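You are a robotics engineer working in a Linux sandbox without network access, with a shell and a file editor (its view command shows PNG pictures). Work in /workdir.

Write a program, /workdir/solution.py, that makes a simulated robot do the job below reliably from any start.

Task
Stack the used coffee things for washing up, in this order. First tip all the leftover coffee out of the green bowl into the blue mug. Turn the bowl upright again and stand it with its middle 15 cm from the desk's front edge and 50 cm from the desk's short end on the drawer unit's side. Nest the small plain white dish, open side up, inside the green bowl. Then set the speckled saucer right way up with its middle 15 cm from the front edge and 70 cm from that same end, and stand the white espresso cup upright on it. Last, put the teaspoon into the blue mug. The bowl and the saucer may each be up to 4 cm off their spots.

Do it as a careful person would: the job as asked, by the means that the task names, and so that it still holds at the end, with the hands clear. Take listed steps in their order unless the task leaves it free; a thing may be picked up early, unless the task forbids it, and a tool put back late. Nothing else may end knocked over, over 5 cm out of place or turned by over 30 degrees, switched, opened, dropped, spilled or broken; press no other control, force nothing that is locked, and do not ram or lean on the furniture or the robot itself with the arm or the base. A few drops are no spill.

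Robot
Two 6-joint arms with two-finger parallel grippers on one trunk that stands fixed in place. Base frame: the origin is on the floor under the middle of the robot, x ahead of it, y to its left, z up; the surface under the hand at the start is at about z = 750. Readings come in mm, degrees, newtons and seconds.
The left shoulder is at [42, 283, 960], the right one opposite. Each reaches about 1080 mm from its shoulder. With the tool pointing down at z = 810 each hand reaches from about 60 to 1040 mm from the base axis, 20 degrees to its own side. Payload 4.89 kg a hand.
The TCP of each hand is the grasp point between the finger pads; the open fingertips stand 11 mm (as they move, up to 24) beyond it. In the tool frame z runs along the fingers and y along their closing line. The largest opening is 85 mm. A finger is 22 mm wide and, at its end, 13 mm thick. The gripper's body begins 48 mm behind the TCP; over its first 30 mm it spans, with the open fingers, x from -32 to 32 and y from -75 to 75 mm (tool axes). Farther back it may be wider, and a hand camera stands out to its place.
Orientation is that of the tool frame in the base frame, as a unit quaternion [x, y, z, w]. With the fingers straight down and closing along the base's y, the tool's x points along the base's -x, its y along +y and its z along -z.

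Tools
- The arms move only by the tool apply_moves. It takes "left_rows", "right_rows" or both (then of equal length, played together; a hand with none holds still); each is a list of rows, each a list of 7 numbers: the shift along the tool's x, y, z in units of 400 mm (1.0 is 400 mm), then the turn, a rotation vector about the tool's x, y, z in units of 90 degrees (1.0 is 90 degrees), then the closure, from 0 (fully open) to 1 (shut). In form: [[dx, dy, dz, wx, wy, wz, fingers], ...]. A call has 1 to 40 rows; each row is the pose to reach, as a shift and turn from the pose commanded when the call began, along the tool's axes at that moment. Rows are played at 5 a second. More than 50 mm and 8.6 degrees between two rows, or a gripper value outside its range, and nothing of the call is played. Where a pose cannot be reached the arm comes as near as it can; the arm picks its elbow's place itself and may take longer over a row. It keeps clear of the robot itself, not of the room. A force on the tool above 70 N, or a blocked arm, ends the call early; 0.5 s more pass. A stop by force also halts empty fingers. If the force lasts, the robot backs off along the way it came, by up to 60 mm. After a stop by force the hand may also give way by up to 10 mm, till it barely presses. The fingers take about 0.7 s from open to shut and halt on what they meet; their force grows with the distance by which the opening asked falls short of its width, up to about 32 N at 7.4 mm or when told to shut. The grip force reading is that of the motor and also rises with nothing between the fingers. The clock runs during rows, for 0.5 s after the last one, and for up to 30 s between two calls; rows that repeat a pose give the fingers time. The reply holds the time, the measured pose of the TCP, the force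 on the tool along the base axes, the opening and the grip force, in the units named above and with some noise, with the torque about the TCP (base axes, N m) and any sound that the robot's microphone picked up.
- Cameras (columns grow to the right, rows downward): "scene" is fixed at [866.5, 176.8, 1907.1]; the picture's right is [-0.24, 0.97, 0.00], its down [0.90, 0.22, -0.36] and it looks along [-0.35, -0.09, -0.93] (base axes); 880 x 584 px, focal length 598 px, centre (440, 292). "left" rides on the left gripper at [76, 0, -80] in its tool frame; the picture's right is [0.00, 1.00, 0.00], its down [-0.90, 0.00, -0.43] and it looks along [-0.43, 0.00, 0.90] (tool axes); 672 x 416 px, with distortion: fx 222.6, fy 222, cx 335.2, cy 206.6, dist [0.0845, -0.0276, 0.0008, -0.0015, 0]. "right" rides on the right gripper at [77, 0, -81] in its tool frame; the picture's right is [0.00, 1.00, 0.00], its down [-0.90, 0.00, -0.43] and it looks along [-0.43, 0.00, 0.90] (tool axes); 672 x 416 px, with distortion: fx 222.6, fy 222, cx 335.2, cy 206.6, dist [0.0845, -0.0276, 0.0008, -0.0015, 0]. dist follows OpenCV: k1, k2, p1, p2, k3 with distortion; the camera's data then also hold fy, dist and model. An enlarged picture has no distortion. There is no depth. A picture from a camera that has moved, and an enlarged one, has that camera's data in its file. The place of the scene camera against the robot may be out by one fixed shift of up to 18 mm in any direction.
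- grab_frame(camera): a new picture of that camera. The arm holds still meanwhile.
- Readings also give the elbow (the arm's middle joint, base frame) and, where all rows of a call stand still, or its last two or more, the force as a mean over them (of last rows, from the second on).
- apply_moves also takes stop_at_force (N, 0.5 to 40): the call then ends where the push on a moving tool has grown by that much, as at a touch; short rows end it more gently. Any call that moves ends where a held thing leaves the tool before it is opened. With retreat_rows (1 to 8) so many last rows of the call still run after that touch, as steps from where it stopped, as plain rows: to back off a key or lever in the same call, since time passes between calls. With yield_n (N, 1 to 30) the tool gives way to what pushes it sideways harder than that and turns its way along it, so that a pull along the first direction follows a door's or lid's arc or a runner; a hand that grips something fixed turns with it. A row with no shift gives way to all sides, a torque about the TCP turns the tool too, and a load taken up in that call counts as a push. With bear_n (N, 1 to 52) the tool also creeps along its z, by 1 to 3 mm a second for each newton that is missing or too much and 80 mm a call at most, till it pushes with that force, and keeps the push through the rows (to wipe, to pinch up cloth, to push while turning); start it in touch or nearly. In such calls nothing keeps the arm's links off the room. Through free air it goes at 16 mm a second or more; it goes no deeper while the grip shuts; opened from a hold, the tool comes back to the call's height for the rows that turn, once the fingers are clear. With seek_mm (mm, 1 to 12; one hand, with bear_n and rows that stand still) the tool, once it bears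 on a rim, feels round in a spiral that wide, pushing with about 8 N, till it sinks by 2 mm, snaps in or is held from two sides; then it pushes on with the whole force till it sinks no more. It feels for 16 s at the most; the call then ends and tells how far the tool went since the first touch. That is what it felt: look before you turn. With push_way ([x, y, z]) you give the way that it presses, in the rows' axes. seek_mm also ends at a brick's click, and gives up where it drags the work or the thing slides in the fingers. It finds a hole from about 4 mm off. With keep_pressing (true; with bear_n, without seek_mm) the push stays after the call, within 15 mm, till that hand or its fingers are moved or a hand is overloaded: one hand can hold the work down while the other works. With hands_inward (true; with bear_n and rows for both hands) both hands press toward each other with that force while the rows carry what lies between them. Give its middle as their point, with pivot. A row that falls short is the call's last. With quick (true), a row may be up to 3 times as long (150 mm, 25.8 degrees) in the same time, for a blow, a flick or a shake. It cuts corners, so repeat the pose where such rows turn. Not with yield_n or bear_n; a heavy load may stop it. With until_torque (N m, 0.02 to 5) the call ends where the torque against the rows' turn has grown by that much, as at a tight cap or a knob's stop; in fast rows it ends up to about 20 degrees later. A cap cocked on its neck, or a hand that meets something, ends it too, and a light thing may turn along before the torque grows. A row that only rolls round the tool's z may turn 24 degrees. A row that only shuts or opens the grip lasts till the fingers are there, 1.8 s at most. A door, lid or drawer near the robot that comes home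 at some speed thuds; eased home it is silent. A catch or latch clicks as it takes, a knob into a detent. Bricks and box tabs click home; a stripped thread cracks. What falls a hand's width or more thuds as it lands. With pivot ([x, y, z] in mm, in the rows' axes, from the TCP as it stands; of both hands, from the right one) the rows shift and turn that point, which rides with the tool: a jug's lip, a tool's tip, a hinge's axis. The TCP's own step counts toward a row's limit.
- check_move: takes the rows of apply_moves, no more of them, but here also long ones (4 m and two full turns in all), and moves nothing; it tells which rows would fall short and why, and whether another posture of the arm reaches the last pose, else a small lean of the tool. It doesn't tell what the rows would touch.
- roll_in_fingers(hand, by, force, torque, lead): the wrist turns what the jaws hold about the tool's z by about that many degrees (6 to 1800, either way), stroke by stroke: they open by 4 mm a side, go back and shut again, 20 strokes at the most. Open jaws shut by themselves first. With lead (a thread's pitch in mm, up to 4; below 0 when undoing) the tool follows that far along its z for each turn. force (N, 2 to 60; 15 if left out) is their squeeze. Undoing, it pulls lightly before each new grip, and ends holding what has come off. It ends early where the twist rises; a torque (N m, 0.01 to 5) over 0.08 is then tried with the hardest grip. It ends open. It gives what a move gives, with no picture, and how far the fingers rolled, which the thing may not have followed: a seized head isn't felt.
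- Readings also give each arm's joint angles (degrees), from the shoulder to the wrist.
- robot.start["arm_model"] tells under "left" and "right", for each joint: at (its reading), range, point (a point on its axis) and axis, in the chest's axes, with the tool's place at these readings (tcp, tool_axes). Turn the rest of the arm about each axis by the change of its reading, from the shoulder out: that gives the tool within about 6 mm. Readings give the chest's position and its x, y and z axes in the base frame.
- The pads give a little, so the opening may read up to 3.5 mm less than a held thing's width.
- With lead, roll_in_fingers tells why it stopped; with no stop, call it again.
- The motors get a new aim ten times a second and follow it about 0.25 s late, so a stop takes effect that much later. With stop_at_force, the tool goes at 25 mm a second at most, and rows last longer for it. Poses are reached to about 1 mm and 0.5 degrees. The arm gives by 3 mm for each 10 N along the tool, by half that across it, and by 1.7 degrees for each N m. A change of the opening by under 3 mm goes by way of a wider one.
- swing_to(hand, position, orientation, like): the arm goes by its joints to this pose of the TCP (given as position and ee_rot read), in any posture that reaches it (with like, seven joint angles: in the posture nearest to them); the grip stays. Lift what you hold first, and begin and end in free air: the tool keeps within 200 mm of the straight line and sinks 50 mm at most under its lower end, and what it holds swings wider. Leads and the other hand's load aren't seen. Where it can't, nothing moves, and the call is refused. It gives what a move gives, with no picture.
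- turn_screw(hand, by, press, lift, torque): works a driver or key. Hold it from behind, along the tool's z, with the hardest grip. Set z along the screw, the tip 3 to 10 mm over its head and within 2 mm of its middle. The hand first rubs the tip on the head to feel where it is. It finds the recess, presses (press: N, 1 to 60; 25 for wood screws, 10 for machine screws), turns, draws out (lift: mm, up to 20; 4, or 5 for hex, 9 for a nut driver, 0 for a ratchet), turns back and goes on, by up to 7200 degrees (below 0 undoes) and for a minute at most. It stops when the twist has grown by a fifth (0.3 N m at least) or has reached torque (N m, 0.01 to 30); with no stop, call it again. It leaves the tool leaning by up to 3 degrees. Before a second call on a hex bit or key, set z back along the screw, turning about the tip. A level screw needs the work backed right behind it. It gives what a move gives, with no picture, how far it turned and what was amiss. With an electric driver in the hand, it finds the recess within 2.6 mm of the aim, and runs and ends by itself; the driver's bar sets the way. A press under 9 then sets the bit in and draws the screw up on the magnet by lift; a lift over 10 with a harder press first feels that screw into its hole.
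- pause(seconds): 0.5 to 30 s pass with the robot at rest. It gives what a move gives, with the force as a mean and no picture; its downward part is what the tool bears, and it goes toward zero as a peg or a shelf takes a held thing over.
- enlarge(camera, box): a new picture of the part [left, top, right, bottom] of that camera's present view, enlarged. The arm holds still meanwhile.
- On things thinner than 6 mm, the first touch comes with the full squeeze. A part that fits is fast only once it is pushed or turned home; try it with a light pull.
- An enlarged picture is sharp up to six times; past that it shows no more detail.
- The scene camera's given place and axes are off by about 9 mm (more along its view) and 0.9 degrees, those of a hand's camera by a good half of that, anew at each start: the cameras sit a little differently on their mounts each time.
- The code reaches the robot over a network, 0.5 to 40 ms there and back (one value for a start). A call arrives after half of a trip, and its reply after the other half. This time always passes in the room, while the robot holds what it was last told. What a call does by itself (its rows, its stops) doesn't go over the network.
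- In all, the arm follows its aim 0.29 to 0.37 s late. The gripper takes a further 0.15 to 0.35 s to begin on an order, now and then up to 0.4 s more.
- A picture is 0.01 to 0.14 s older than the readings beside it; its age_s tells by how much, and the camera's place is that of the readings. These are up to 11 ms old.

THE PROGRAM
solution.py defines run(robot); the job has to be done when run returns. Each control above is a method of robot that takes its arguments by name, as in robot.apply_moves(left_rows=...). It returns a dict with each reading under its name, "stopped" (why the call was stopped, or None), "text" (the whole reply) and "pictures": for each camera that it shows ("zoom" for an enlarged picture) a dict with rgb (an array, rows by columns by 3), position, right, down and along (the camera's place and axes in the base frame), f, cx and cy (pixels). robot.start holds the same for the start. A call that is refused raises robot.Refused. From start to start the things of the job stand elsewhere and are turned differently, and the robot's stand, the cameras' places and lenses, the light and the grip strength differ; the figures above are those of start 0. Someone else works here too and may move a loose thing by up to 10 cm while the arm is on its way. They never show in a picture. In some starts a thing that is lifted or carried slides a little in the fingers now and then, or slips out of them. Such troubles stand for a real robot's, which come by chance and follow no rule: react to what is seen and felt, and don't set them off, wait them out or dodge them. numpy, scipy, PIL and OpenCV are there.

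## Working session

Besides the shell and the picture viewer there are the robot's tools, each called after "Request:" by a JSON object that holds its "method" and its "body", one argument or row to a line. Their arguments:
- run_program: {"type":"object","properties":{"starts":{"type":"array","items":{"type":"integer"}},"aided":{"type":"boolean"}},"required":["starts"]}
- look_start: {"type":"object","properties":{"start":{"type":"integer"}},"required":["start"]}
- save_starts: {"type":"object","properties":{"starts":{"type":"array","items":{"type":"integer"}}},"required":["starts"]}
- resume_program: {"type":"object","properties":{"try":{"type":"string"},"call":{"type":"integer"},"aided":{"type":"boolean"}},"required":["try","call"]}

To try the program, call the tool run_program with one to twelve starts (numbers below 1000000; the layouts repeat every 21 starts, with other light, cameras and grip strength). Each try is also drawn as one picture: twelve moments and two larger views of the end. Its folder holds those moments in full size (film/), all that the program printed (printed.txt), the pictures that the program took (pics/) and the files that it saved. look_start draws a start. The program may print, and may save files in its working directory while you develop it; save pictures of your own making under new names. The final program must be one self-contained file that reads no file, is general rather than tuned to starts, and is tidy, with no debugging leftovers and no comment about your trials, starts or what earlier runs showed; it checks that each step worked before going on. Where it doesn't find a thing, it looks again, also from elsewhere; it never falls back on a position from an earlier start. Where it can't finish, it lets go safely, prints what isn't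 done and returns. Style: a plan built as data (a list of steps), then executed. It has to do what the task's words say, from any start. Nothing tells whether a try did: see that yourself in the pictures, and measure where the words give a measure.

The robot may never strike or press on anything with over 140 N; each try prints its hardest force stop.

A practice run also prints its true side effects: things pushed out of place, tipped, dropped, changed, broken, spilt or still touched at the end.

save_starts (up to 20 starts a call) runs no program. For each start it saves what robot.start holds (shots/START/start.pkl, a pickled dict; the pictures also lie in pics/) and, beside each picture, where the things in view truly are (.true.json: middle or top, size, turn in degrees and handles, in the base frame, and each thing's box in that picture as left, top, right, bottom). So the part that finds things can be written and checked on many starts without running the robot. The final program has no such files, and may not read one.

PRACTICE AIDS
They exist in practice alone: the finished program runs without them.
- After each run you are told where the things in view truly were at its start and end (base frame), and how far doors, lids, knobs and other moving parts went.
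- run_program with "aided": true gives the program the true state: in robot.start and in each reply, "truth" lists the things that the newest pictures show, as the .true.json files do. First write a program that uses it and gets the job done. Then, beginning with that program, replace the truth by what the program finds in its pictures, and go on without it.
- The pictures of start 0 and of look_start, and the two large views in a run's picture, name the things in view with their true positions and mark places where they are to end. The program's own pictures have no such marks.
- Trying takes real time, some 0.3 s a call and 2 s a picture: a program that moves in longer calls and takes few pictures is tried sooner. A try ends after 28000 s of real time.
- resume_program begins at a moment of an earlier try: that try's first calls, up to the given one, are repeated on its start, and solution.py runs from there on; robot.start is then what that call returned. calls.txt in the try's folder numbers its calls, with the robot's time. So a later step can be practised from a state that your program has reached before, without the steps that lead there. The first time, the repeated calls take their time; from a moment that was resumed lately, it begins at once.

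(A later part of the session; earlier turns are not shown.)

```bash
cd /workdir; ls; wc -l parts/*; cat build.sh; cat parts/p1_base.py parts/p2_things.py
```

```text
build.sh
dev
mont.py
parts
pics
runs
shots
show_true.py
solution.py
start0
v
  105 parts/p1_base.py
   65 parts/p2_things.py
  124 parts/p3_arm.py
  155 parts/p4_view.py
  236 parts/p5_see.py
  147 parts/p6_hand.py
   85 parts/p7_grips.py
  306 parts/p8_cell.py
  175 parts/p9_plan.py
 1398 total
#!/bin/sh
cd /workdir; cat parts/p*.py > solution.py
for f in "$@"; do cat dev/$f.py >> solution.py; done
python -c "import ast;ast.parse(open('solution.py').read())"
"""Stack the used coffee things for washing up.

The job is the list PLAN at the end of this file; run() works through it.
Lengths are in mm and angles in degrees, in the robot's base frame.  A pose is a
4 x 4 matrix; a thing's pose has its origin under its middle and z up its axis.
"""
import contextlib
import copy
import itertools
import math
from dataclasses import dataclass
from functools import partial

import cv2
import numpy as np
from scipy.ndimage import gaussian_filter
from scipy.optimize import least_squares
from scipy.spatial.transform import Rotation, Slerp

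DESK_Z = 750.0
FULL_OPENING = 85.0
X, Y, UP = np.eye(3)


class Trouble(Exception):
    """Something was not as it should be; the step is taken up again."""


# ---------------------------------------------------------------- geometry

def unit(v):
    v = np.asarray(v, float)
    return v / np.linalg.norm(v, axis=-1, keepdims=True)


def heading(degrees):
    a = np.radians(degrees)
    return np.stack([np.cos(a), np.sin(a), np.zeros_like(a)], -1)


def bearing(v):
    return math.degrees(math.atan2(v[1], v[0]))


def wrapped(degrees):
    return (degrees + 180.0) % 360.0 - 180.0


def apart(a, b):
    """Level distance between two points."""
    return math.hypot(a[0] - b[0], a[1] - b[1])


def at(point):
    pose = np.eye(4)
    pose[:3, 3] = point
    return pose


def turn(axis, degrees):
    pose = np.eye(4)
    pose[:3, :3] = Rotation.from_rotvec(np.asarray(axis, float) * math.radians(degrees)).as_matrix()
    return pose


def frame(origin, y, z):
    pose = at(origin)
    pose[:3, :3] = np.column_stack([np.cross(y, z), y, z])
    return pose


def placed(pose, points):
    return np.asarray(points, float) @ pose[:3, :3].T + pose[:3, 3]


def inverse(pose):
    return np.linalg.inv(pose)


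def angle_between(a, b):
    """Angle of the turn from pose(s) a to pose(s) b."""
    trace = np.sum(a[..., :3, :3] * b[..., :3, :3], axis=(-1, -2))
    return np.degrees(np.arccos(np.clip((trace - 1) / 2, -1, 1)))


def tilt_of(pose):
    return math.degrees(math.acos(np.clip(pose[2, 2], -1, 1)))


def blend(poses, knots, where):
    """Poses between the given ones, which stand at the rising values `knots`."""
    poses = np.asarray(poses)
    out = np.tile(np.eye(4), (len(where), 1, 1))
    out[:, :3, :3] = Slerp(knots, Rotation.from_matrix(poses[:, :3, :3]))(where).as_matrix()
    for i in range(3):
        out[:, i, 3] = np.interp(where, knots, poses[:, i, 3])
    return out


def line(a, b):
    """Closely spaced poses on the straight way from a to b."""
    count = max(np.linalg.norm(b[:3, 3] - a[:3, 3]) / 15, angle_between(a, b) / 4)
    return blend([a, b], [0, 1], np.linspace(0, 1, int(count) + 2))


# ---------------------------------------------------------------- the things and the room

@dataclass(frozen=True)
class Thing:
    """A round piece of crockery: outer radii at rim and foot, and how far a handle stands out."""
    name: str
    rim: float
    foot: float
    height: float
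    inside: str = 'white'
    outside: str = 'white'
    handle: float = 0.0

    def outline(self):
        """Points round its rim and foot, and on its handle, which lies along x."""
        ring = heading(np.arange(0, 360, 22.5))
        grip = X * (self.rim + self.handle) + UP * self.height / 2
        return np.vstack([ring * self.rim + UP * self.height, ring * self.foot, [0, 0, 0], grip])

    def posts(self, pose):
        """Upright tubes (x, y, radius, half the wall's thickness, top) that hold it where it stands."""
        top = pose[2, 3] + self.height
        grips = placed(pose, np.outer([0.2, 0.5, 0.8], X * self.handle) + X * self.rim)
        return [[*pose[:2, 3], self.rim - 2, 2, top]] + [[*p[:2], 0, 8, top - 5] for p in grips if self.handle]


@dataclass(frozen=True)
class Spoon:
    """Its x runs from the end of its handle to the tip of its bowl."""
    name: str
    length: float
    height: float

    def outline(self):
        return np.outer(np.linspace(-0.5, 0.5, 11), X * self.length) + UP * self.height / 3

    def posts(self, pose):
        return [[*p[:2], 0, 15 if i > 6 else 8, p[2] + self.height * 2 / 3]
                for i, p in enumerate(placed(pose, self.outline()))]


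BOWL = Thing('green bowl', rim=60.0, foot=50.0, height=58.0, inside='green', outside='green')
MUG = Thing('blue mug', rim=39.0, foot=38.0, height=95.0, outside='blue', handle=38.0)
DISH = Thing('white dish', rim=47.5, foot=43.0, height=31.0)
SAUCER = Thing('saucer', rim=59.5, foot=25.0, height=16.0)
CUP = Thing('espresso cup', rim=30.5, foot=20.0, height=56.5, handle=24.0)
DARK_CUP = Thing('dark cup', rim=30.5, foot=20.0, height=56.5, outside='dark', handle=24.0)
SPOON = Spoon('teaspoon', length=140.0, height=14.0)
FLOOR = 5.0     # from a piece's foot to its bottom inside

# Tall parts of the room to keep out of.  Each is a range of depth behind the desk's front
# edge, of distance from its end on the drawer side, and of height over its top.
KEEP_OUT = {
    'glass jug': [(615, 745), (265, 445), (0, 225)],
    'lamp shade': [(400, 570), (75, 245), (325, 800)],
    'lamp post': [(560, 780), (20, 220), (0, 800)],
    'wall shelf': [(630, 900), (-200, 2000), (560, 1200)],
    'back wall': [(800, 900), (-200, 2000), (0, 1200)],
    'side wall': [(-500, 900), (-300, -130), (0, 1200)],
    'coffee machine': [(550, 900), (970, 1400), (0, 260)],
    'instruments': [(0, 600), (1090, 2000), (0, 70)],
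    'monitor': [(450, 900), (1400, 2000), (0, 600)],
}
```

```bash
cd /workdir; cat parts/p3_arm.py parts/p4_view.py
```

```text
# ---------------------------------------------------------------- the arms

def fingertip(opening):
    """How far the fingertips stand beyond the TCP; they swing forward as they shut."""
    return math.sqrt(57.5 ** 2 - (opening / 2 - 5.7) ** 2) - 33.0


def finger_balls(opening):
    """Balls (x, y, z, radius) round the fingers and their links, in the tool frame."""
    half, tip = opening / 2, fingertip(opening)
    one_side = np.array([[0, half + 4, tip - 8, 10], [0, half + 6, tip - 26, 11],
                         [0, half + 33, -8.5 - 0.3 * opening, 7], [0, half + 27, tip - 54, 13],
                         [0, 45 + opening / 5, -50, 13], [0, 58, -70, 20]])
    return np.vstack([one_side, one_side * [1, -1, 1, 1]])


HAND_BALLS = np.array([[0, 0, -80, 34], [0, 0, -110, 42], [0, 0, -155, 42], [0, 0, -205, 44],
                       [0, 0, -260, 48], [80, 0, -92, 28], [50, 0, -118, 22]], float)
BALLS_BEFORE_FINGERS = 12 + len(HAND_BALLS)
CAMERA = np.array([76.5, 0, -80.5])
TRUNK = np.array([[-150, -560, -960], [178, 560, -148]])     # a box about the chest


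def carried(poses, balls):
    """Balls given in the tool frame, in the base frame for each of the poses."""
    centres = balls[:, :3] @ poses[:, :3, :3].transpose(0, 2, 1) + poses[:, None, :3, 3]
    return np.concatenate([centres, np.broadcast_to(balls[:, 3:], (len(poses), len(balls), 1))], -1)


class Arm:
    """Closed-form kinematics of one arm, elbow up, with sizes from the robot's own model."""

    JOINTS = [0, 1, 3, 4, 5, 6]

    def __init__(self, start, side):
        model = start['arm_model'][side]
        chest = at(start['chest position'])
        point = placed(chest, model['point'])[self.JOINTS]
        axis = unit(np.array(model['axis'])[self.JOINTS])
        tool = frame(placed(chest, model['tcp']), *unit(model['tool_axes'])[1:])
        across = axis[1]
        wrist = point[5] + axis[5] * ((point[4] - point[5]) @ axis[5])
        self.shoulder = np.array([point[0, 0], point[0, 1], point[1, 2]])
        self.offsets = (np.array([point[1], point[2], wrist]) - self.shoulder) @ across
        self.upper, self.fore = np.linalg.norm(np.cross(point[2:4] - point[1:3], across), axis=1)
        self.link = np.linalg.norm(wrist - point[4])
        self.hand = np.linalg.norm(tool[:3, 3] - wrist)
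        self.sign = np.sign([axis[0] @ UP, 1, axis[2] @ across, axis[3] @ across,
                             axis[4] @ (wrist - point[4]), axis[5] @ tool[:3, 2]])
        self.range = np.array(model['range'])[self.JOINTS]
        self.zero = np.array(model['at'])[self.JOINTS] - self.sign * self._angles(tool[None])[0]

    def _angles(self, poses):
        z = poses[:, :3, 2]
        wrist = poses[:, :3, 3] - self.hand * z - self.shoulder
        with np.errstate(invalid='ignore', divide='ignore'):
            swing = (np.arctan2(wrist[:, 1], wrist[:, 0])
                     - np.arcsin(self.offsets[2] / np.hypot(wrist[:, 0], wrist[:, 1])))
            out = heading(np.degrees(swing))
            across = np.cross(UP, out)
            link = unit(np.cross(z, across))
            end = wrist - self.link * link
            far, high = np.sum(end * out, 1), end[:, 2]
            bend = np.arccos((far ** 2 + high ** 2 - self.upper ** 2 - self.fore ** 2)
                             / (2 * self.upper * self.fore))
            lift = np.arctan2(-high, far) - np.arctan2(self.fore * np.sin(bend),
                                                       self.upper + self.fore * np.cos(bend))
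            pitch = np.arctan2(-link[:, 2], np.sum(link * out, 1)) - lift - bend
            yaw = -np.arccos(np.sum(z * across, 1))
            x = poses[:, :3, 0]
            roll = np.arctan2(np.sum(x * np.cross(z, link), 1), np.sum(x * link, 1))
        return np.degrees(np.column_stack([swing, lift, bend, pitch, yaw, roll]))

    def joints(self, poses):
        """Joint readings for each pose; NaN where it is out of reach."""
        middle = self.range.mean(1)
        return middle + wrapped(self.zero + self.sign * self._angles(poses) - middle)

    def balls(self, joints):
        """Balls round the links between shoulder and wrist."""
        angles = (joints - self.zero) * self.sign
        out = heading(angles[:, 0])
        slopes = np.radians(np.cumsum(angles[:, 1:4], 1)).T[:, :, None]
        upper, fore, link = out * np.cos(slopes) - UP * np.sin(slopes)
        elbow = self.shoulder + self.upper * upper
        end = elbow + self.fore * fore
        inner, outer, wrist = (offset * np.cross(UP, out) for offset in self.offsets)
        parts = [(self.shoulder + inner + t * (elbow - self.shoulder), 62) for t in (0.5, 0.75, 1)]
        parts += [(elbow + outer, 66)]
        parts += [(elbow + outer + t * (end - elbow), 48) for t in (0.2, 0.4, 0.6, 0.8)]
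        parts += [(end + t * wrist, 48) for t in (-0.1, 0.45)]
        parts += [(end + wrist + t * link, 48) for t in (-20, 45)]
        return np.stack([np.column_stack([p, np.full(len(p), r)]) for p, r in parts], 1)

    def root(self, joints):
        """Balls round the shoulder, for one set of joint readings."""
        inner = self.offsets[0] * heading((joints[0] - self.zero[0]) * self.sign[0] + 90)
        return np.array([[*(self.shoulder + offset), 80] for offset in (-UP * 90, 0, inner)])

    def ease(self, joints):
        """Degrees left before a joint's stop, a stretched elbow or a straight wrist."""
        stops = np.minimum(joints - self.range[:, 0], self.range[:, 1] - joints).min(1)
        straight = np.minimum(np.abs(joints[:, 4]), 180 - np.abs(joints[:, 4])) - 12
        return np.nan_to_num(np.minimum.reduce([stops, straight, joints[:, 2] - 12]), nan=-99.0)


class Obstacles:
    """What an arm has to keep clear of: posts (upright tubes), boxes and balls."""

    def __init__(self, posts, boxes, balls):
        self.posts, self.boxes, self.balls = posts, boxes, balls

    def gap(self, balls):
        """The least gap for each row of balls."""
        p, radius = balls[:, :, None, :3].astype(np.float32), balls[:, :, 3]
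        gaps = [np.linalg.norm(p - self.balls[:, :3], axis=-1) - self.balls[:, 3],
                np.linalg.norm(p - np.clip(p, self.boxes[:, 0], self.boxes[:, 1]), axis=-1)]
        x, y, tube, wall, top = np.float32(self.posts.T)
        aside, above = np.abs(np.hypot(p[..., 0] - x, p[..., 1] - y) - tube) - wall, p[..., 2] - top
        gaps.append(np.hypot(np.maximum(aside, 0), np.maximum(above, 0))
                    + np.minimum(np.maximum(aside, above), 0))
        return np.nan_to_num((np.concatenate(gaps, -1).min(-1) - radius).min(-1), nan=-99.0)


# ---------------------------------------------------------------- pictures

def gripper_hulls(opening):
    """Sets of corners in the tool frame whose hulls cover the gripper in its own camera's picture."""
    def block(x, ys, zs):
        return np.array(list(itertools.product((-x, x), ys, zs)))

    half, tip = opening / 2, fingertip(opening)
    one_side = [block(12.5, (half - 1.5, half + 15), (tip + 1.5, tip - 40)),
                np.vstack([block(17, (half - 2, half + 27), (tip - 38, tip - 56)), block(20, (5, 30), [-62])]),
                np.vstack([block(13, (half + 10, half + 26), [tip - 48]), block(13, (48, 77), (-29, -66))])]
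    return one_side + [hull * [1, -1, 1] for hull in one_side] + [block(24, (-38, 38), (-50, -62))]


def ramp(values, none, full):
    return np.clip((values - none) / (full - none), 0, 1).astype(np.float32)


class View:
    """A picture with its camera.  `mount` is how far the camera sits off its given place,
    and `hulls` are sets of points that block the view."""

    def __init__(self, picture, mount=np.zeros(6), hulls=()):
        self.rgb = picture['rgb']
        self.focal = np.array([picture['f'], picture.get('fy') or picture['f']])
        self.centre = np.array([picture['cx'], picture['cy']])
        self.dist = np.zeros(5) if picture.get('dist') is None else np.array(picture['dist'], float)
        along = unit(picture['along'])
        self.given = frame(picture['position'], unit(np.cross(along, picture['right'])), along)
        self.mounted(mount)
        self.free = np.pad(1 - self.cover(hulls, 0)[2:-2, 2:-2], 2)
        self._sort_colours()

    def _sort_colours(self):
        """Grade each pixel against the desk's orange wood, whatever the light and the cast."""
        red, green, blue = np.moveaxis(np.log(cv2.GaussianBlur(self.rgb.astype(np.float32), (0, 0), 0.7) + 8), 2, 0)
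        self.tones = np.dstack([green - red, blue - red, (red + green + blue) / 3])
        wooden = (self.tones[..., 1] < -0.85) & (self.tones[..., 0] < -0.3)
        wood = np.median(self.tones[wooden], 0) if wooden.any() else np.float32([-0.6, -1.45, 4.5])
        greener, bluer = self.tones[..., 0], self.tones[..., 1]
        self.light = self.tones[..., 2] - wood[2]
        self.plain = np.minimum(ramp(bluer / wood[1], 0.68, 0.40), ramp(greener / wood[0], 0.78, 0.48))
        self.unlike_wood = ramp(greener / wood[0], 0.92, 0.62)
        white = self.plain * ramp(self.light, -1.2, -0.6) * ramp(np.maximum(greener, bluer), 0.10, 0.02)
        black = ramp(self.light, -1.3, -1.7)
        self.shades = {'white': white,
                       'green': np.maximum(self.plain * ramp(greener, -0.06, 0.03), black),
                       'blue': self.plain * ramp(bluer - greener, -0.02, 0.12),
                       'dark': ramp(self.light, 0, -0.3) * self.unlike_wood,
                       'black': black}

    def mounted(self, mount):
        self.pose = self.given @ at(mount[:3]) @ turn(mount[3:], 1)
        self.eye = self.pose[:3, 3]

    def without(self, hulls):
        """The same view with these sets of points blocked out."""
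        view = copy.copy(self)
        view.free = self.free * (1 - self.cover(hulls, 2))
        return view

    def cover(self, hulls, margin):
        """An image that is 1 over these sets of points, each grown sideways by the margin."""
        image = np.zeros(self.rgb.shape[:2], np.float32)
        for hull in hulls:
            grown = (hull[:, None] + heading(np.arange(0, 360, 45.0)) * margin).reshape(-1, 3)
            if np.all(self.rays(grown)[:, 2] > 5):
                cv2.fillConvexPoly(image, cv2.convexHull(self.pixels(grown).round().astype(np.int32)), 1)
        return image

    def pixels(self, points):
        local = self.rays(points)
        flat = np.clip(local[..., :2] / np.maximum(local[..., 2:], 1e-3), -9, 9)
        x, y = flat[..., 0], flat[..., 1]
        k1, k2, p1, p2, k3 = self.dist
        r2 = np.minimum(x * x + y * y, 3.0)
        swell = 1 + r2 * (k1 + r2 * (k2 + r2 * k3))
        bent = np.stack([x * swell + 2 * p1 * x * y + p2 * (r2 + 2 * x * x),
                         y * swell + p1 * (r2 + 2 * y * y) + 2 * p2 * x * y], -1)
        return bent * self.focal + self.centre

    def rays(self, points):
        """Directions to the points in the camera's own axes."""
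        return (points - self.eye) @ self.pose[:3, :3]

    def hits(self, rays, z):
        ways = rays @ self.pose[:3, :3].T
        return self.eye + ways * (z - self.eye[2]) / ways[..., 2:]

    def sample(self, image, points):
        """The image's values at a table of points, and 1 where the point is in plain view."""
        where = self.pixels(points).astype(np.float32)
        return (cv2.remap(image, where, None, cv2.INTER_LINEAR, borderMode=cv2.BORDER_REPLICATE),
                cv2.remap(self.free, where, None, cv2.INTER_NEAREST))


def level_grid(middle, reach, pitch, z):
    """A square table of points at height z; x grows down its rows and y along them."""
    steps = np.arange(-round(reach / pitch), round(reach / pitch) + 1) * pitch
    x, y = np.meshgrid(middle[0] + steps, middle[1] + steps, indexing='ij')
    return np.dstack([x, y, np.full_like(x, z, dtype=float)])


def same_spots(a, b, search):
    """Rays of two views to the same marks on the desk, found by matching patches of its top."""
    half, pitch = 13, 1.5
    grid = level_grid((a.hits(UP, DESK_Z) + b.hits(UP, DESK_Z)) / 2, 420, pitch, DESK_Z)
    (one, seen_a), (other, seen_b) = (view.sample(view.light, grid) for view in (a, b))
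    one, other = (cv2.GaussianBlur(g, (0, 0), 1) - cv2.GaussianBlur(g, (0, 0), 5) for g in (one, other))
    reach = half + search
    seen = cv2.erode(np.uint8(seen_a * seen_b), np.ones((2 * half + 9,) * 2, np.uint8))
    seen[:reach] = seen[-reach:] = seen[:, :reach] = seen[:, -reach:] = 0
    marks = cv2.goodFeaturesToTrack(one, 220, 0.002, 12, mask=seen, blockSize=9)
    pairs = []
    for j, i in [] if marks is None else marks[:, 0].astype(int):
        fit = cv2.matchTemplate(other[i - reach:i + reach + 1, j - reach:j + reach + 1],
                                one[i - half:i + half + 1, j - half:j + half + 1], cv2.TM_CCOEFF_NORMED)
        u, v = np.unravel_index(fit.argmax(), fit.shape)
        if fit[u, v] > 0.7 and 0 < min(u, v) and max(u, v) < 2 * search:
            shift = [u + summit(fit[u - 1:u + 2, v]) - search, v + summit(fit[u, v - 1:v + 2]) - search, 0]
            pairs.append([grid[i, j], grid[i, j] + pitch * np.array(shift)])
    pairs = np.reshape(pairs, (-1, 2, 3))
    return a.rays(pairs[:, 0]), b.rays(pairs[:, 1])


def summit(three):
    """Where the peak lies between three samples whose middle one is the highest."""
    return (three[0] - three[2]) / (2 * (three[0] - 2 * three[1] + three[2]) - 1e-9)


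def calibrate(views):
    """The mount that makes several views of one hand's camera agree on the desk top."""
    def misses(mount):
        for view in views:
            view.mounted(mount)
        return np.concatenate([(a.hits(from_a, DESK_Z) - b.hits(from_b, DESK_Z))[:, :2]
                               for a, b, from_a, from_b in matches])

    def softened(mount, scale):
        miss = misses(mount)
        size = np.linalg.norm(miss, axis=1, keepdims=True) + 1e-9
        return np.r_[(miss / size * scale * np.sqrt(np.log1p((size / scale) ** 2))).ravel(),
                     mount / [8, 8, 12, 1, 1, 1]]

    mount = np.zeros(6)
    for search, scales in ((16, (4, 2, 1)), (4, (1, 0.5))):
        matches = [(a, b, *same_spots(a, b, search)) for a, b in itertools.combinations(views, 2)]
        for scale in scales:
            mount = least_squares(softened, mount, args=(scale,)).x
        agreeing = np.sum(np.linalg.norm(misses(mount), axis=1) < 1.2)
    if agreeing < 40:
        raise Trouble('the views of a hand camera do not agree')
    return mount
```

```bash
cd /workdir; cat parts/p5_see.py
```

```text
# ---------------------------------------------------------------- finding things

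def mean_under(values, seen, kernel):
    """The mean of the values that are seen under the kernel, and the share that is seen."""
    kernel = np.float32(kernel) / np.sum(kernel)
    share = cv2.filter2D(seen, -1, kernel, borderType=cv2.BORDER_CONSTANT)
    return cv2.filter2D(values * seen, -1, kernel, borderType=cv2.BORDER_CONSTANT) / np.maximum(share, 0.05), share


def peaks(score, grid, count, spacing):
    """The best places of a table of scores, each with its score."""
    score = score.copy()
    for _ in range(count):
        index = np.unravel_index(score.argmax(), score.shape)
        yield grid[index], score[index]
        score[np.linalg.norm(grid - grid[index], axis=-1) < spacing] = -9


def rim_places(thing, views, near, reach):
    """Places within reach where a disc of the thing's colour and size lies at the height of its rim."""
    pitch = 2.0
    grid = level_grid(near, reach + thing.rim + 10, pitch, near[2] + thing.height)
    radius = np.linalg.norm(level_grid([0, 0], thing.rim + 10, pitch, 0), axis=-1)
    bands = [(0, thing.rim - 8), (thing.rim - 8, thing.rim - 1.5), (thing.rim + 1.5, thing.rim + 8)]
    total, weight = 0, 0.15
    for view in views:
        shade, seen = view.sample(view.shades[thing.inside], grid)
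        (core, _), (inner, share), (outer, _) = (
            mean_under(shade, seen, (radius >= a) & (radius < b)) for a, b in bands)
        vote = ramp(share, 0.35, 0.8)
        total, weight = total + vote * (inner - outer) * (0.5 + core / 2), weight + vote
    within = np.linalg.norm(grid[..., :2] - near[:2], axis=-1) <= reach
    return [(place - UP * thing.height, score)
            for place, score in peaks(total / weight * within, grid, 3, thing.rim)]


def fit_rim(thing, views, pose, axes, play):
    """Move the pose till the rim lies on the pictures' edges.  `play` is how far it is likely to
    shift along and turn about the given axes.  Gives the pose and the share of the rim that shows."""
    def moved(amounts):
        return axes @ at(amounts[:3]) @ turn(amounts[3:], 1) @ inverse(axes) @ pose

    ways = heading(np.arange(0, 360, 4.0))
    offsets = np.arange(-16, 16.1, 0.25)
    circle = ways * thing.rim + UP * thing.height
    chance, total = np.random.default_rng(0), np.zeros(6)
    for _ in range(2):
        now = moved(total * play)
        drifts = np.array([placed(inverse(now) @ moved(total * play + step), circle) - circle for step in np.eye(6)])
        table = placed(now, circle[:, None] + ways[:, None] * offsets[:, None])
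        edges, slopes = [], []
        for view in views:
            tones, seen = view.sample(view.tones, table)
            eye = placed(inverse(now), view.eye) - UP * thing.height
            blur = max(0.5, 0.6 * np.linalg.norm(eye) / view.focal[0]) / 0.25
            steps = np.gradient(gaussian_filter(tones, (40 / thing.rim, blur, 0), mode=('wrap', 'nearest', 'nearest')), axis=1)
            edge = np.linalg.norm(steps * [1, 1, 0.4], axis=-1) * blur
            shown = seen[:, 40:-40].min(1) > 0
            edges.append((edge / (edge + 0.06) * seen)[shown])
            outward = ways + np.outer((thing.rim - ways @ eye) / eye[2], UP)
            slopes.append((np.sum(drifts * outward, -1).T * play)[shown])
        edges, slopes = np.vstack(edges), np.vstack(slopes)
        if len(edges) < 14:
            return pose, 0.0

        def strengths(moves):
            index = np.clip(np.rint((moves @ slopes.T - offsets[0]) / 0.25).astype(int), 0, len(offsets) - 1)
            return edges[np.arange(len(edges)), index]

        best = np.zeros(6)
        for shrink in 0.6 ** np.arange(8):
            moves = np.vstack([best, best + chance.normal(size=(900, 6)) * shrink])
            best = moves[np.argmax(strengths(moves).mean(1) - 0.005 * np.sum((total + moves) ** 2, 1))]
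        total = total + best
    return moved(total * play), np.mean(strengths(best[None]) > 0.3)


def find_handle(thing, views, place):
    """The bearing of the handle, and how plainly it shows in the thing's outside colour."""
    bearings = np.arange(0, 360, 5.0)
    loop = [(0.3, 0.8), (0.6, 0.78), (0.8, 0.65), (0.82, 0.55), (0.75, 0.45)]
    points = np.stack([place + heading(bearings) * (thing.rim + out * thing.handle) + UP * up * thing.height
                       for out, up in loop], 1)
    total, weight = 0.35, 1.0
    for view in views:
        shade, seen = view.sample(view.shades[thing.outside], points)
        seen = seen * (1 - view.sample(view.cover([place + thing.outline()[:-1]], 3), points)[0])
        total, weight = total + (shade * seen).sum(1), weight + seen.sum(1)
    score = gaussian_filter(total / weight, 1, mode='wrap')
    return bearings[score.argmax()], score.max()


def spoon_marks(view, grid):
    """How much each point stands out from the wood about it, as a thin grey or dark thing does."""
    tones, seen = view.sample(view.tones, grid)
    size = 2 * int(22 / (grid[1, 0, 0] - grid[0, 0, 0])) + 1
    about = cv2.medianBlur(np.uint8(np.clip(tones * 30 + 80, 0, 255)), size) / np.float32(30) - 80 / 30
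    greener, bluer, lighter = np.moveaxis(tones - about, 2, 0)
    mark = np.maximum(ramp(bluer + greener, 0.05, 0.7), 0.8 * ramp(-lighter, 0.15, 0.8) * ramp(greener, -0.25, -0.1))
    return np.maximum(mark, view.sample(view.plain, grid)[0]), seen


def find_spoon(views, near, reach):
    """The pose of the spoon on the desk, and how well its outline matches."""
    pitch = 1.25
    grid = level_grid(near, reach + 90, pitch, DESK_Z + SPOON.height / 2)
    marks, seen = np.swapaxes([spoon_marks(view, grid) for view in views], 0, 1)
    marks, seen = (marks * seen).sum(0) / np.maximum(seen.sum(0), 1), seen.max(0)
    ring = heading(np.arange(25, 340, 15.0) + 180) @ [1, 1j, 0]
    oval = ring.real * 22.5 + ring.imag * 14.5j
    shaft = np.arange(-115, -25, 4.0)
    bands = [np.r_[oval * 0.45, oval * 0.85], oval * 1.35,
             np.r_[shaft - 2j, shaft + 2j], np.r_[shaft - 10j, shaft + 10j, -125, -130]]

    def scores(trials):
        """Each trial is the middle of the spoon's bowl, and the spoon's bearing."""
        means = []
        for band in bands:
            points = (trials[:, :2] - grid[0, 0, :2]) @ [[1], [1j]] + np.exp(1j * np.radians(trials[:, 2:])) * band
            where = np.float32(np.dstack([points.imag, points.real]) / pitch)
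            shown = cv2.remap(seen, where, None, cv2.INTER_LINEAR).mean(1)
            means.append(cv2.remap(marks, where, None, cv2.INTER_LINEAR).mean(1) / np.maximum(shown, 0.5))
        return np.sqrt(np.maximum(means[0] - means[1], 0) * np.maximum(means[2] - means[3], 0))

    blobs = cv2.GaussianBlur(marks, (0, 0), 7 / pitch) - cv2.GaussianBlur(marks, (0, 0), 20 / pitch)
    blobs *= np.linalg.norm(grid[..., :2] - near[:2], axis=-1) <= reach + 50
    nearby = np.array(list(itertools.product((-6, -2, 2, 6), (-6, -2, 2, 6), range(0, 360, 3))))
    found, chance = [], np.random.default_rng(0)
    for place, _ in peaks(blobs[::2, ::2], grid[::2, ::2], 10 + int(reach / 5), 18):
        trials = nearby + [*place[:2], 0]
        found.append(trials[scores(trials).argmax()])
    trials = np.array(found)
    for shrink in 0.6 ** np.arange(5):
        best = trials[scores(trials).argmax()]
        trials = np.vstack([best, best + chance.normal(size=(600, 3)) * 3 * shrink])
    return at([*best[:2], DESK_Z]) @ turn(UP, best[2]) @ at(-47.5 * X), scores(best[None])[0]


def rim_filled(thing, views, pose):
    """How much the band just inside the rim is unlike the desk's wood, and the share of it that is in view."""
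    band = placed(pose, heading(np.arange(0, 360, 6.0))[:, None] * (thing.rim - np.arange(3, 9))[:, None]
                  + UP * thing.height)
    filled, seen = np.swapaxes([view.sample(view.unlike_wood, band) for view in views], 0, 1)
    return np.sum(filled * seen) / max(seen.sum(), 1), seen.max(0).mean()


def confirm(thing, views, place):
    """The thing's exact pose if it stands within some mm of the place, else None."""
    pose, share = fit_rim(thing, views, at(place), at(place), np.array([3.5, 3.5, 0, 0, 0, 0]))
    return pose if share > 0.72 and rim_filled(thing, views, pose)[0] > 0.6 else None


def find(thing, views, expected, reach):
    """The pose of the thing if the views show it within reach of where it is expected, else None.
    The two cups are told apart by their handles."""
    near = expected[:3, 3]
    if thing is SPOON:
        pose, score = find_spoon(views, near, reach)
        return pose if score > 0.5 else None
    pose = confirm(thing, views, near)
    if pose is None:
        poses = (confirm(thing, views, place) for place, score in rim_places(thing, views, near, reach) if score > 0.25)
        pose = next((pose for pose in poses if pose is not None and (
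            thing not in (CUP, DARK_CUP) or (find_handle(CUP, views, pose[:3, 3])[1] > 0.47) == (thing is CUP))), None)
    if pose is None:
        return None
    angle, plainly = find_handle(thing, views, pose[:3, 3]) if thing.handle else (0, 0)
    return pose @ turn(UP, angle if plainly > (0.25 if thing is DARK_CUP else 0.47) else bearing(expected[:3, 0]))


def is_empty(bowl, view, pose):
    """True if the part of the bowl's bottom that is in view shows no pool of dark brown."""
    eye = placed(inverse(pose), view.eye)
    bottom = level_grid([0, 0], bowl.foot, 2, FLOOR + 2)
    at_rim = bottom + (eye - bottom) * (bowl.height - FLOOR) / (eye[2] - FLOOR)
    tones, seen = view.sample(view.tones, placed(pose, bottom))
    seen = ((seen > 0) & (np.linalg.norm(bottom[..., :2], axis=-1) < bowl.foot - 12)
            & (np.linalg.norm(at_rim[..., :2], axis=-1) < bowl.rim - 7))
    far_wall = heading(bearing(-eye) + np.arange(-60, 61, 5.0)[None]) * (bowl.rim - 6) + UP * (bowl.height - 14)
    wall = np.median(view.sample(view.tones, placed(pose, far_wall))[0][0], 0)
    greener, _, lighter = (tones[seen] - wall).T
    return seen.any() and np.mean((lighter < -0.45) & (greener < -0.18)) < 0.2


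def spoon_in(mug, view, place):
    """How plainly a thin bar shows that rises from the mug's bottom and leans out over its rim."""
    steps = np.r_[np.linspace(0.55, 0.9, 12), np.linspace(1.1, 1.25, 6)]
    ways = heading(np.arange(0, 360, 2.0))
    best = 0.0
    for back, side in itertools.product((10, 25), (-12, -6, 0, 6, 12)):
        foot = place + UP * FLOOR - ways * back + np.cross(UP, ways) * side
        rise = place + ways * (mug.rim - 5) + UP * mug.height - foot
        bar = foot[:, None] + rise[:, None] * steps[:, None]
        across = unit(np.cross(rise, bar[:, -1] - view.eye))[:, None] * 6.5
        (middle, seen), (one, _), (other, _) = (view.sample(view.tones, bar + across * k) for k in (0, 1, -1))
        ridge = np.sqrt(np.maximum(np.sum((middle - one) * (middle - other), -1), 0)) * seen
        best = max(best, np.minimum(np.median(ridge[:, :12], 1), np.median(ridge[:, 12:], 1)).max())
    return best


def find_corner(views):
    """The x of the desk's front edge and the y of its end on the drawer side, the robot's left."""
    grid = level_grid([450, 450], 330, 1.5, DESK_Z)
    wood, seen = np.swapaxes([view.sample(ramp(view.tones[..., 1], -0.6, -1.0) * (1 - view.shades['black']), grid)
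                              for view in views], 0, 1)
    wood = np.where(seen > 0, wood, 1).min(0) * seen.max(0)
    sums = cv2.integral(wood - 0.5 * seen.max(0))
    i, j = np.unravel_index((sums[-1] - sums).argmax(), sums.shape)
    if min(i, j) < 10 or max(i, j) > len(grid) - 10:
        raise Trouble("the desk's corner is not in view")
    return grid[i, j, :2] - 0.75


def find_clutter(views, corner, known):
    """Posts over whatever stands on the desk beside the known things.
    A place counts as filled up to the height at which the views see bare desk through it."""
    grid = level_grid([corner[0] + 395, corner[1] - 720], 380, 5.0, DESK_Z)
    outlines = [placed(pose, thing.outline()) for thing, pose in known.items()]
    layers = []
    for view in views:
        filled = np.maximum(view.plain * ramp(view.light, 0.6, 0.35), ramp(view.light, -0.9, -1.3))
        layers.append((view, np.dstack([filled, 1 - view.cover(outlines, 12)])))
    top, standing = np.zeros(grid.shape[:2], np.float32), True
    for height in (4, 14, 24, 34, 44, 54):
        bare = seen = 0
        for view, layer in layers:
            values, shown = view.sample(layer, grid + UP * height)
            shown = shown * values[..., 1]
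            bare, seen = bare + shown * (values[..., 0] < 0.3), seen + shown
        standing = standing & (bare <= 0.2 * seen) & (seen > 1)
        top[standing] = height + 8
    top = cv2.dilate(cv2.morphologyEx(top, cv2.MORPH_OPEN, np.ones((2, 2))), np.ones((3, 3)))[1::3, 1::3]
    places = grid[1::3, 1::3][top > 0]
    return np.column_stack([places[:, :2], np.tile([0, 9], (len(places), 1)), DESK_Z + top[top > 0]])
```

```bash
cd /workdir; cat parts/p6_hand.py parts/p7_grips.py
```

```text
# ---------------------------------------------------------------- moving a hand

BRISK, STEADY, GENTLE, CREEP = (40, 7.5), (24, 5.0), (9, 2.5), (4, 1.5)     # mm and degrees a row


def raised(poses, by):
    poses = np.array(poses)
    poses[..., 2, 3] += by
    return poses


class Hand:
    """One arm with its gripper and its camera."""

    def __init__(self, cell, side):
        self.cell, self.side = cell, side
        self.arm = Arm(cell.readings, side)
        self.opening = FULL_OPENING
        self.mount = np.zeros(6)
        self.load = self.grip = self.held = None    # the thing, its Grip, its pose in the tool frame

    def reading(self, name):
        return self.cell.readings[f'{self.side}_{name}']

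    @property
    def pose(self):
        pose = at(self.reading('position'))
        pose[:3, :3] = Rotation.from_quat(self.reading('ee_rot')).as_matrix()
        return pose

    def bears(self):
        """The weight on the tool, in newtons."""
        return -self.cell.call('pause', seconds=1)[f'{self.side}_mean force'][2]

    def snap(self):
        """A picture, with the gripper's outline in it."""
        picture = self.cell.call('grab_frame', camera=self.side)['pictures'][self.side]
        return picture, [placed(self.pose, hull) for hull in gripper_hulls(self.reading('width'))]

    def look(self, hulls=()):
        picture, gripper = self.snap()
        return View(picture, self.mount, [*gripper, *hulls])

    def balls(self, poses, opening):
        """Balls round arm, hand, fingers and load at each pose, and the joint readings there."""
        parts = [HAND_BALLS, finger_balls(opening)]
        if self.load:
            points = placed(self.held, self.load.outline() - UP * self.grip.droop)
            parts.append(np.column_stack([points, np.full(len(points), 2.0)]))
        joints = self.arm.joints(poses)
        return np.concatenate([self.arm.balls(joints), carried(poses, np.vstack(parts))], 1), joints

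    def _play(self, poses, touch=None):
        """One call through the poses; True if it ended at the touch that was asked for."""
        steps = inverse(self.pose) @ poses
        rows = np.column_stack([steps[:, :3, 3] / 400,
                                Rotation.from_matrix(steps[:, :3, :3]).as_rotvec(degrees=True) / 90,
                                np.full(len(poses), 1 - self.opening / FULL_OPENING)])
        options = {'stop_at_force': touch} if touch else {}
        stopped = self.cell.call('apply_moves', **{f'{self.side}_rows': rows.tolist()}, **options)['stopped']
        if stopped and not (touch and 'as much as was asked' in stopped):
            raise Trouble(stopped)
        return bool(stopped)

    def follow(self, path, pace, touch=None):
        """Go through the poses, easing in and out; True if a touch ended it."""
        path = np.concatenate([self.pose[None], np.reshape(path, (-1, 4, 4))])
        shifts = np.linalg.norm(np.diff(path[:, :3, 3], axis=0), axis=1)
        angles = angle_between(path[:-1], path[1:])
        efforts = np.maximum(shifts / pace[0], angles / pace[1]) + 1e-6
        knots = np.r_[0, np.cumsum(efforts)]
        calls = np.r_[0, np.cumsum(np.maximum(efforts / 37, angles / 160))]
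        cuts = np.interp(np.linspace(0, calls[-1], math.ceil(calls[-1]) + 1), calls, knots)
        for begin, end in zip(cuts, cuts[1:]):
            count = math.ceil(end - begin) + (2 if end - begin > 1 else 0)
            speeds = np.minimum(np.minimum(np.arange(count), np.arange(count)[::-1]) + 1, 3)
            where = np.minimum(begin + (end - begin) * np.cumsum(speeds) / speeds.sum(), knots[-1])
            if self._play(blend(path, knots, where), touch):
                return True
        if np.linalg.norm(self.pose[:3, 3] - path[-1, :3, 3]) > 7 + shifts.sum() / 80:
            raise Trouble(f'the {self.side} hand fell short of its aim')
        return False

    def set_fingers(self, opening):
        self.opening = opening
        self._play(self.pose[None])

    def _sweeps(self, goal):
        """Ways to the goal, each with its cost.  They turn about the upright either way round,
        evenly, late or early, and go straight or bowed."""
        here = self.pose
        quat = Rotation.from_matrix(goal[:3, :3] @ here[:3, :3].T).as_quat()
        twist = wrapped(2 * math.degrees(math.atan2(quat[2], quat[3])))
        shift = goal[:3, 3] - here[:3, 3]
        aside = heading(bearing(shift) + 90)
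        for lag, spin in itertools.product((0, 1, -1), (twist, twist - math.copysign(360, twist))):
            share = np.linspace(0, 1, int(max(np.linalg.norm(shift) / 14, abs(spin) / 5) * (1 + abs(lag))) + 12)
            turned = share - lag * share * (1 - share)
            path = np.array([turn(UP, spin * s) for s in turned]) @ blend([here, turn(UP, -spin) @ goal], [0, 1], turned)
            moved = share + lag * share * (1 - share)
            for bow in (0, -60, 60, -140, 140, -260, 260):
                path[:, :3, 3] = here[:3, 3] + np.outer(moved, shift) + np.outer(np.sin(moved * np.pi), aside * bow)
                yield path.copy(), abs(bow) + abs(spin) + 150 * abs(lag)

    def _gaps(self, path, obstacles):
        balls, joints = self.balls(path, self.reading('width'))
        gaps = np.minimum(obstacles.gap(balls), (balls[..., 2] - balls[..., 3]).min(1) - DESK_Z)
        sound = (self.arm.ease(joints) > -4) & (np.abs(np.diff(joints, axis=0, prepend=joints[:1])).max(1) < 45)
        return np.where(sound, gaps, -99.0)

    def route(self, goal):
        """The cheapest clear way to the goal; it rises only as far as it has to."""
        obstacles = self.cell.obstacles(self)
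        margin = 16.0 if self.load else 30.0
        first, last = (self._gaps(pose[None], obstacles)[0] for pose in (self.pose, goal))
        lifts = np.array([0, 15, 30, 50, 75, 110, 160])
        best, least = None, np.inf
        for path, detour in self._sweeps(goal):
            if detour >= least:
                continue
            gone = np.r_[0, np.cumsum(np.linalg.norm(np.diff(path[:, :3, 3], axis=0), axis=1) + 2)]
            wanted = np.minimum(margin, np.minimum(first + gone / 5, last + (gone[-1] - gone) / 5) - 1)
            clear = np.array([self._gaps(raised(path, lift), obstacles) >= wanted for lift in lifts])
            if not clear.any(0).all():
                continue
            need = lifts[clear.argmax(0)]
            rise = (need - 0.7 * np.maximum(np.abs(gone[:, None] - gone) - 20, 0)).max(1)
            path = raised(path, rise)
            cost = detour + 3 * rise.mean()
            if cost < least and np.all(self._gaps(path, obstacles) >= wanted - 4):
                best, least = np.concatenate([path, goal[None]]), cost
        return best

    def travel(self, goal):
        """Go to the goal through free air, by way of the hand's place of rest if need be."""
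        pace = STEADY if self.load else BRISK
        path = self.route(goal)
        if path is None and not self.load:
            path = self.route(self.cell.rest(self))
            if path is not None:
                self.follow(path, pace)
                path = self.route(goal)
        if path is None:
            raise Trouble(f'the {self.side} hand finds no clear way')
        self.follow(path, pace)


# ---------------------------------------------------------------- ways to take hold

ALL_ROUND = np.arange(0, 360, 15.0)


@dataclass
class Grip:
    """Tool poses in the thing's frame, and what the fingers do there."""
    pose: np.ndarray        # where the fingers take hold
    entry: np.ndarray       # from where they move in
    opening: float          # on the way in and out
    squeeze: float          # the opening asked for in order to hold
    widths: tuple           # between these readings the thing is held
    cost: float = 0.0
    spins: np.ndarray = None    # turns about the thing's axis at which the grip may be taken
    on_desk: bool = False       # the fingertips feel for the desk before they move in
    felt: bool = True           # the reading of the opening tells whether the thing is still there
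    shove: float = 0.0          # how far the thing slides away from the fingers as they move in
    droop: float = 0.0          # how far its free side sinks once it is lifted

    @property
    def hover(self):
        """From here the camera sees the whole thing."""
        return raised(self.entry @ at(-45 * UP), 35)


def downward(point, yaw=0.0, lean=0.0):
    """The tool at a point, fingers down, closing along y before the yaw, leaning to point along x."""
    return at(point) @ turn(UP, yaw) @ turn(Y, -lean) @ frame([0, 0, 0], Y, -UP)


def rim_grips(thing, depth):
    """One finger inside the wall and one outside, the fingertips that far under the rim."""
    wall = at([thing.rim - 1.5, 0, thing.height]) @ turn(Y, bearing([thing.height, thing.rim - thing.foot]))
    for yaw, lean in itertools.product((90, -90), (0, 20, -20)):
        pose = wall @ downward([0, 0, fingertip(4) - depth], yaw, lean)
        yield Grip(pose, pose @ at(-(depth + 12) * UP), 34, 0, (0.8, 11), abs(lean) / 3, ALL_ROUND)


def inside_grips(thing):
    """Both fingers inside, spread against the wall, so that nothing stands out beyond the rim."""
    spread = 2 * thing.rim - 27
    for lean in (0, 15, -15, 30, -30):
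        pose = downward([lean / 8, 0, thing.height - 18], 0, lean) @ at(-fingertip(spread) * UP)
        yield Grip(pose, raised(pose, 38), spread - 20, spread, (spread - 7, spread + 8), abs(lean) / 3, ALL_ROUND,
                   felt=False)


def body_grips(thing):
    """Across the body, clear of the handle."""
    spins = np.r_[-45:46:15, 135:226:15]
    for lean in (0, 18, -18, 33, -33):
        pose = downward(UP * (thing.height - 13), 0, lean)
        yield Grip(pose, pose @ at(-42 * UP), 80, 0, (2 * thing.rim - 10, 2 * thing.rim + 5), abs(lean) / 5, spins)


def edge_grips(thing):
    """Slanting, with the lower finger slid along the desk under the edge."""
    opening, slant = 30.0, 50.0
    for yaw in (90, -90):
        tool = turn(Y, slant) @ downward([0, 0, 0], yaw)
        lower_tip = placed(tool, [0, -math.copysign(opening / 2, yaw), fingertip(opening)])
        pose = at([thing.rim - 12, 0, 9] - lower_tip) @ tool
        yield Grip(pose, at([21, 0, 10]) @ pose, opening, 0, (0.6, 12), 0, ALL_ROUND,
                   on_desk=True, shove=7, droop=30)


def handle_grips(spoon):
    """Across the spoon's handle, for choice near its end and leaning toward its bowl."""
    for from_end, lean, cant, roll in itertools.product((52, 70), (30, 15, 0, -15, -30), (0, 8, -8), (0, 180)):
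        tips = at([from_end - spoon.length / 2, 0, 2 + abs(lean) / 5.5 + abs(cant) / 3]) @ turn(X, cant)
        pose = tips @ downward([0, 0, 0], 0, lean) @ at(-fingertip(24) * UP) @ turn(UP, roll)
        cost = (30 - lean) / 5 + abs(cant) + (from_end - 52) / 3
        yield Grip(pose, raised(pose, 12), 24, 0, (2, 14), cost, np.zeros(1), on_desk=True)


GRIPS = {BOWL: list(rim_grips(BOWL, 30)), DISH: list(inside_grips(DISH)), SAUCER: list(edge_grips(SAUCER)),
         CUP: list(body_grips(CUP)), SPOON: list(handle_grips(SPOON))}


def spun(pose, spins, poses):
    """For each spin about the upright of `pose`, the row of poses given in its frame."""
    return np.array([pose @ turn(UP, spin) @ np.array(poses) for spin in spins])
```

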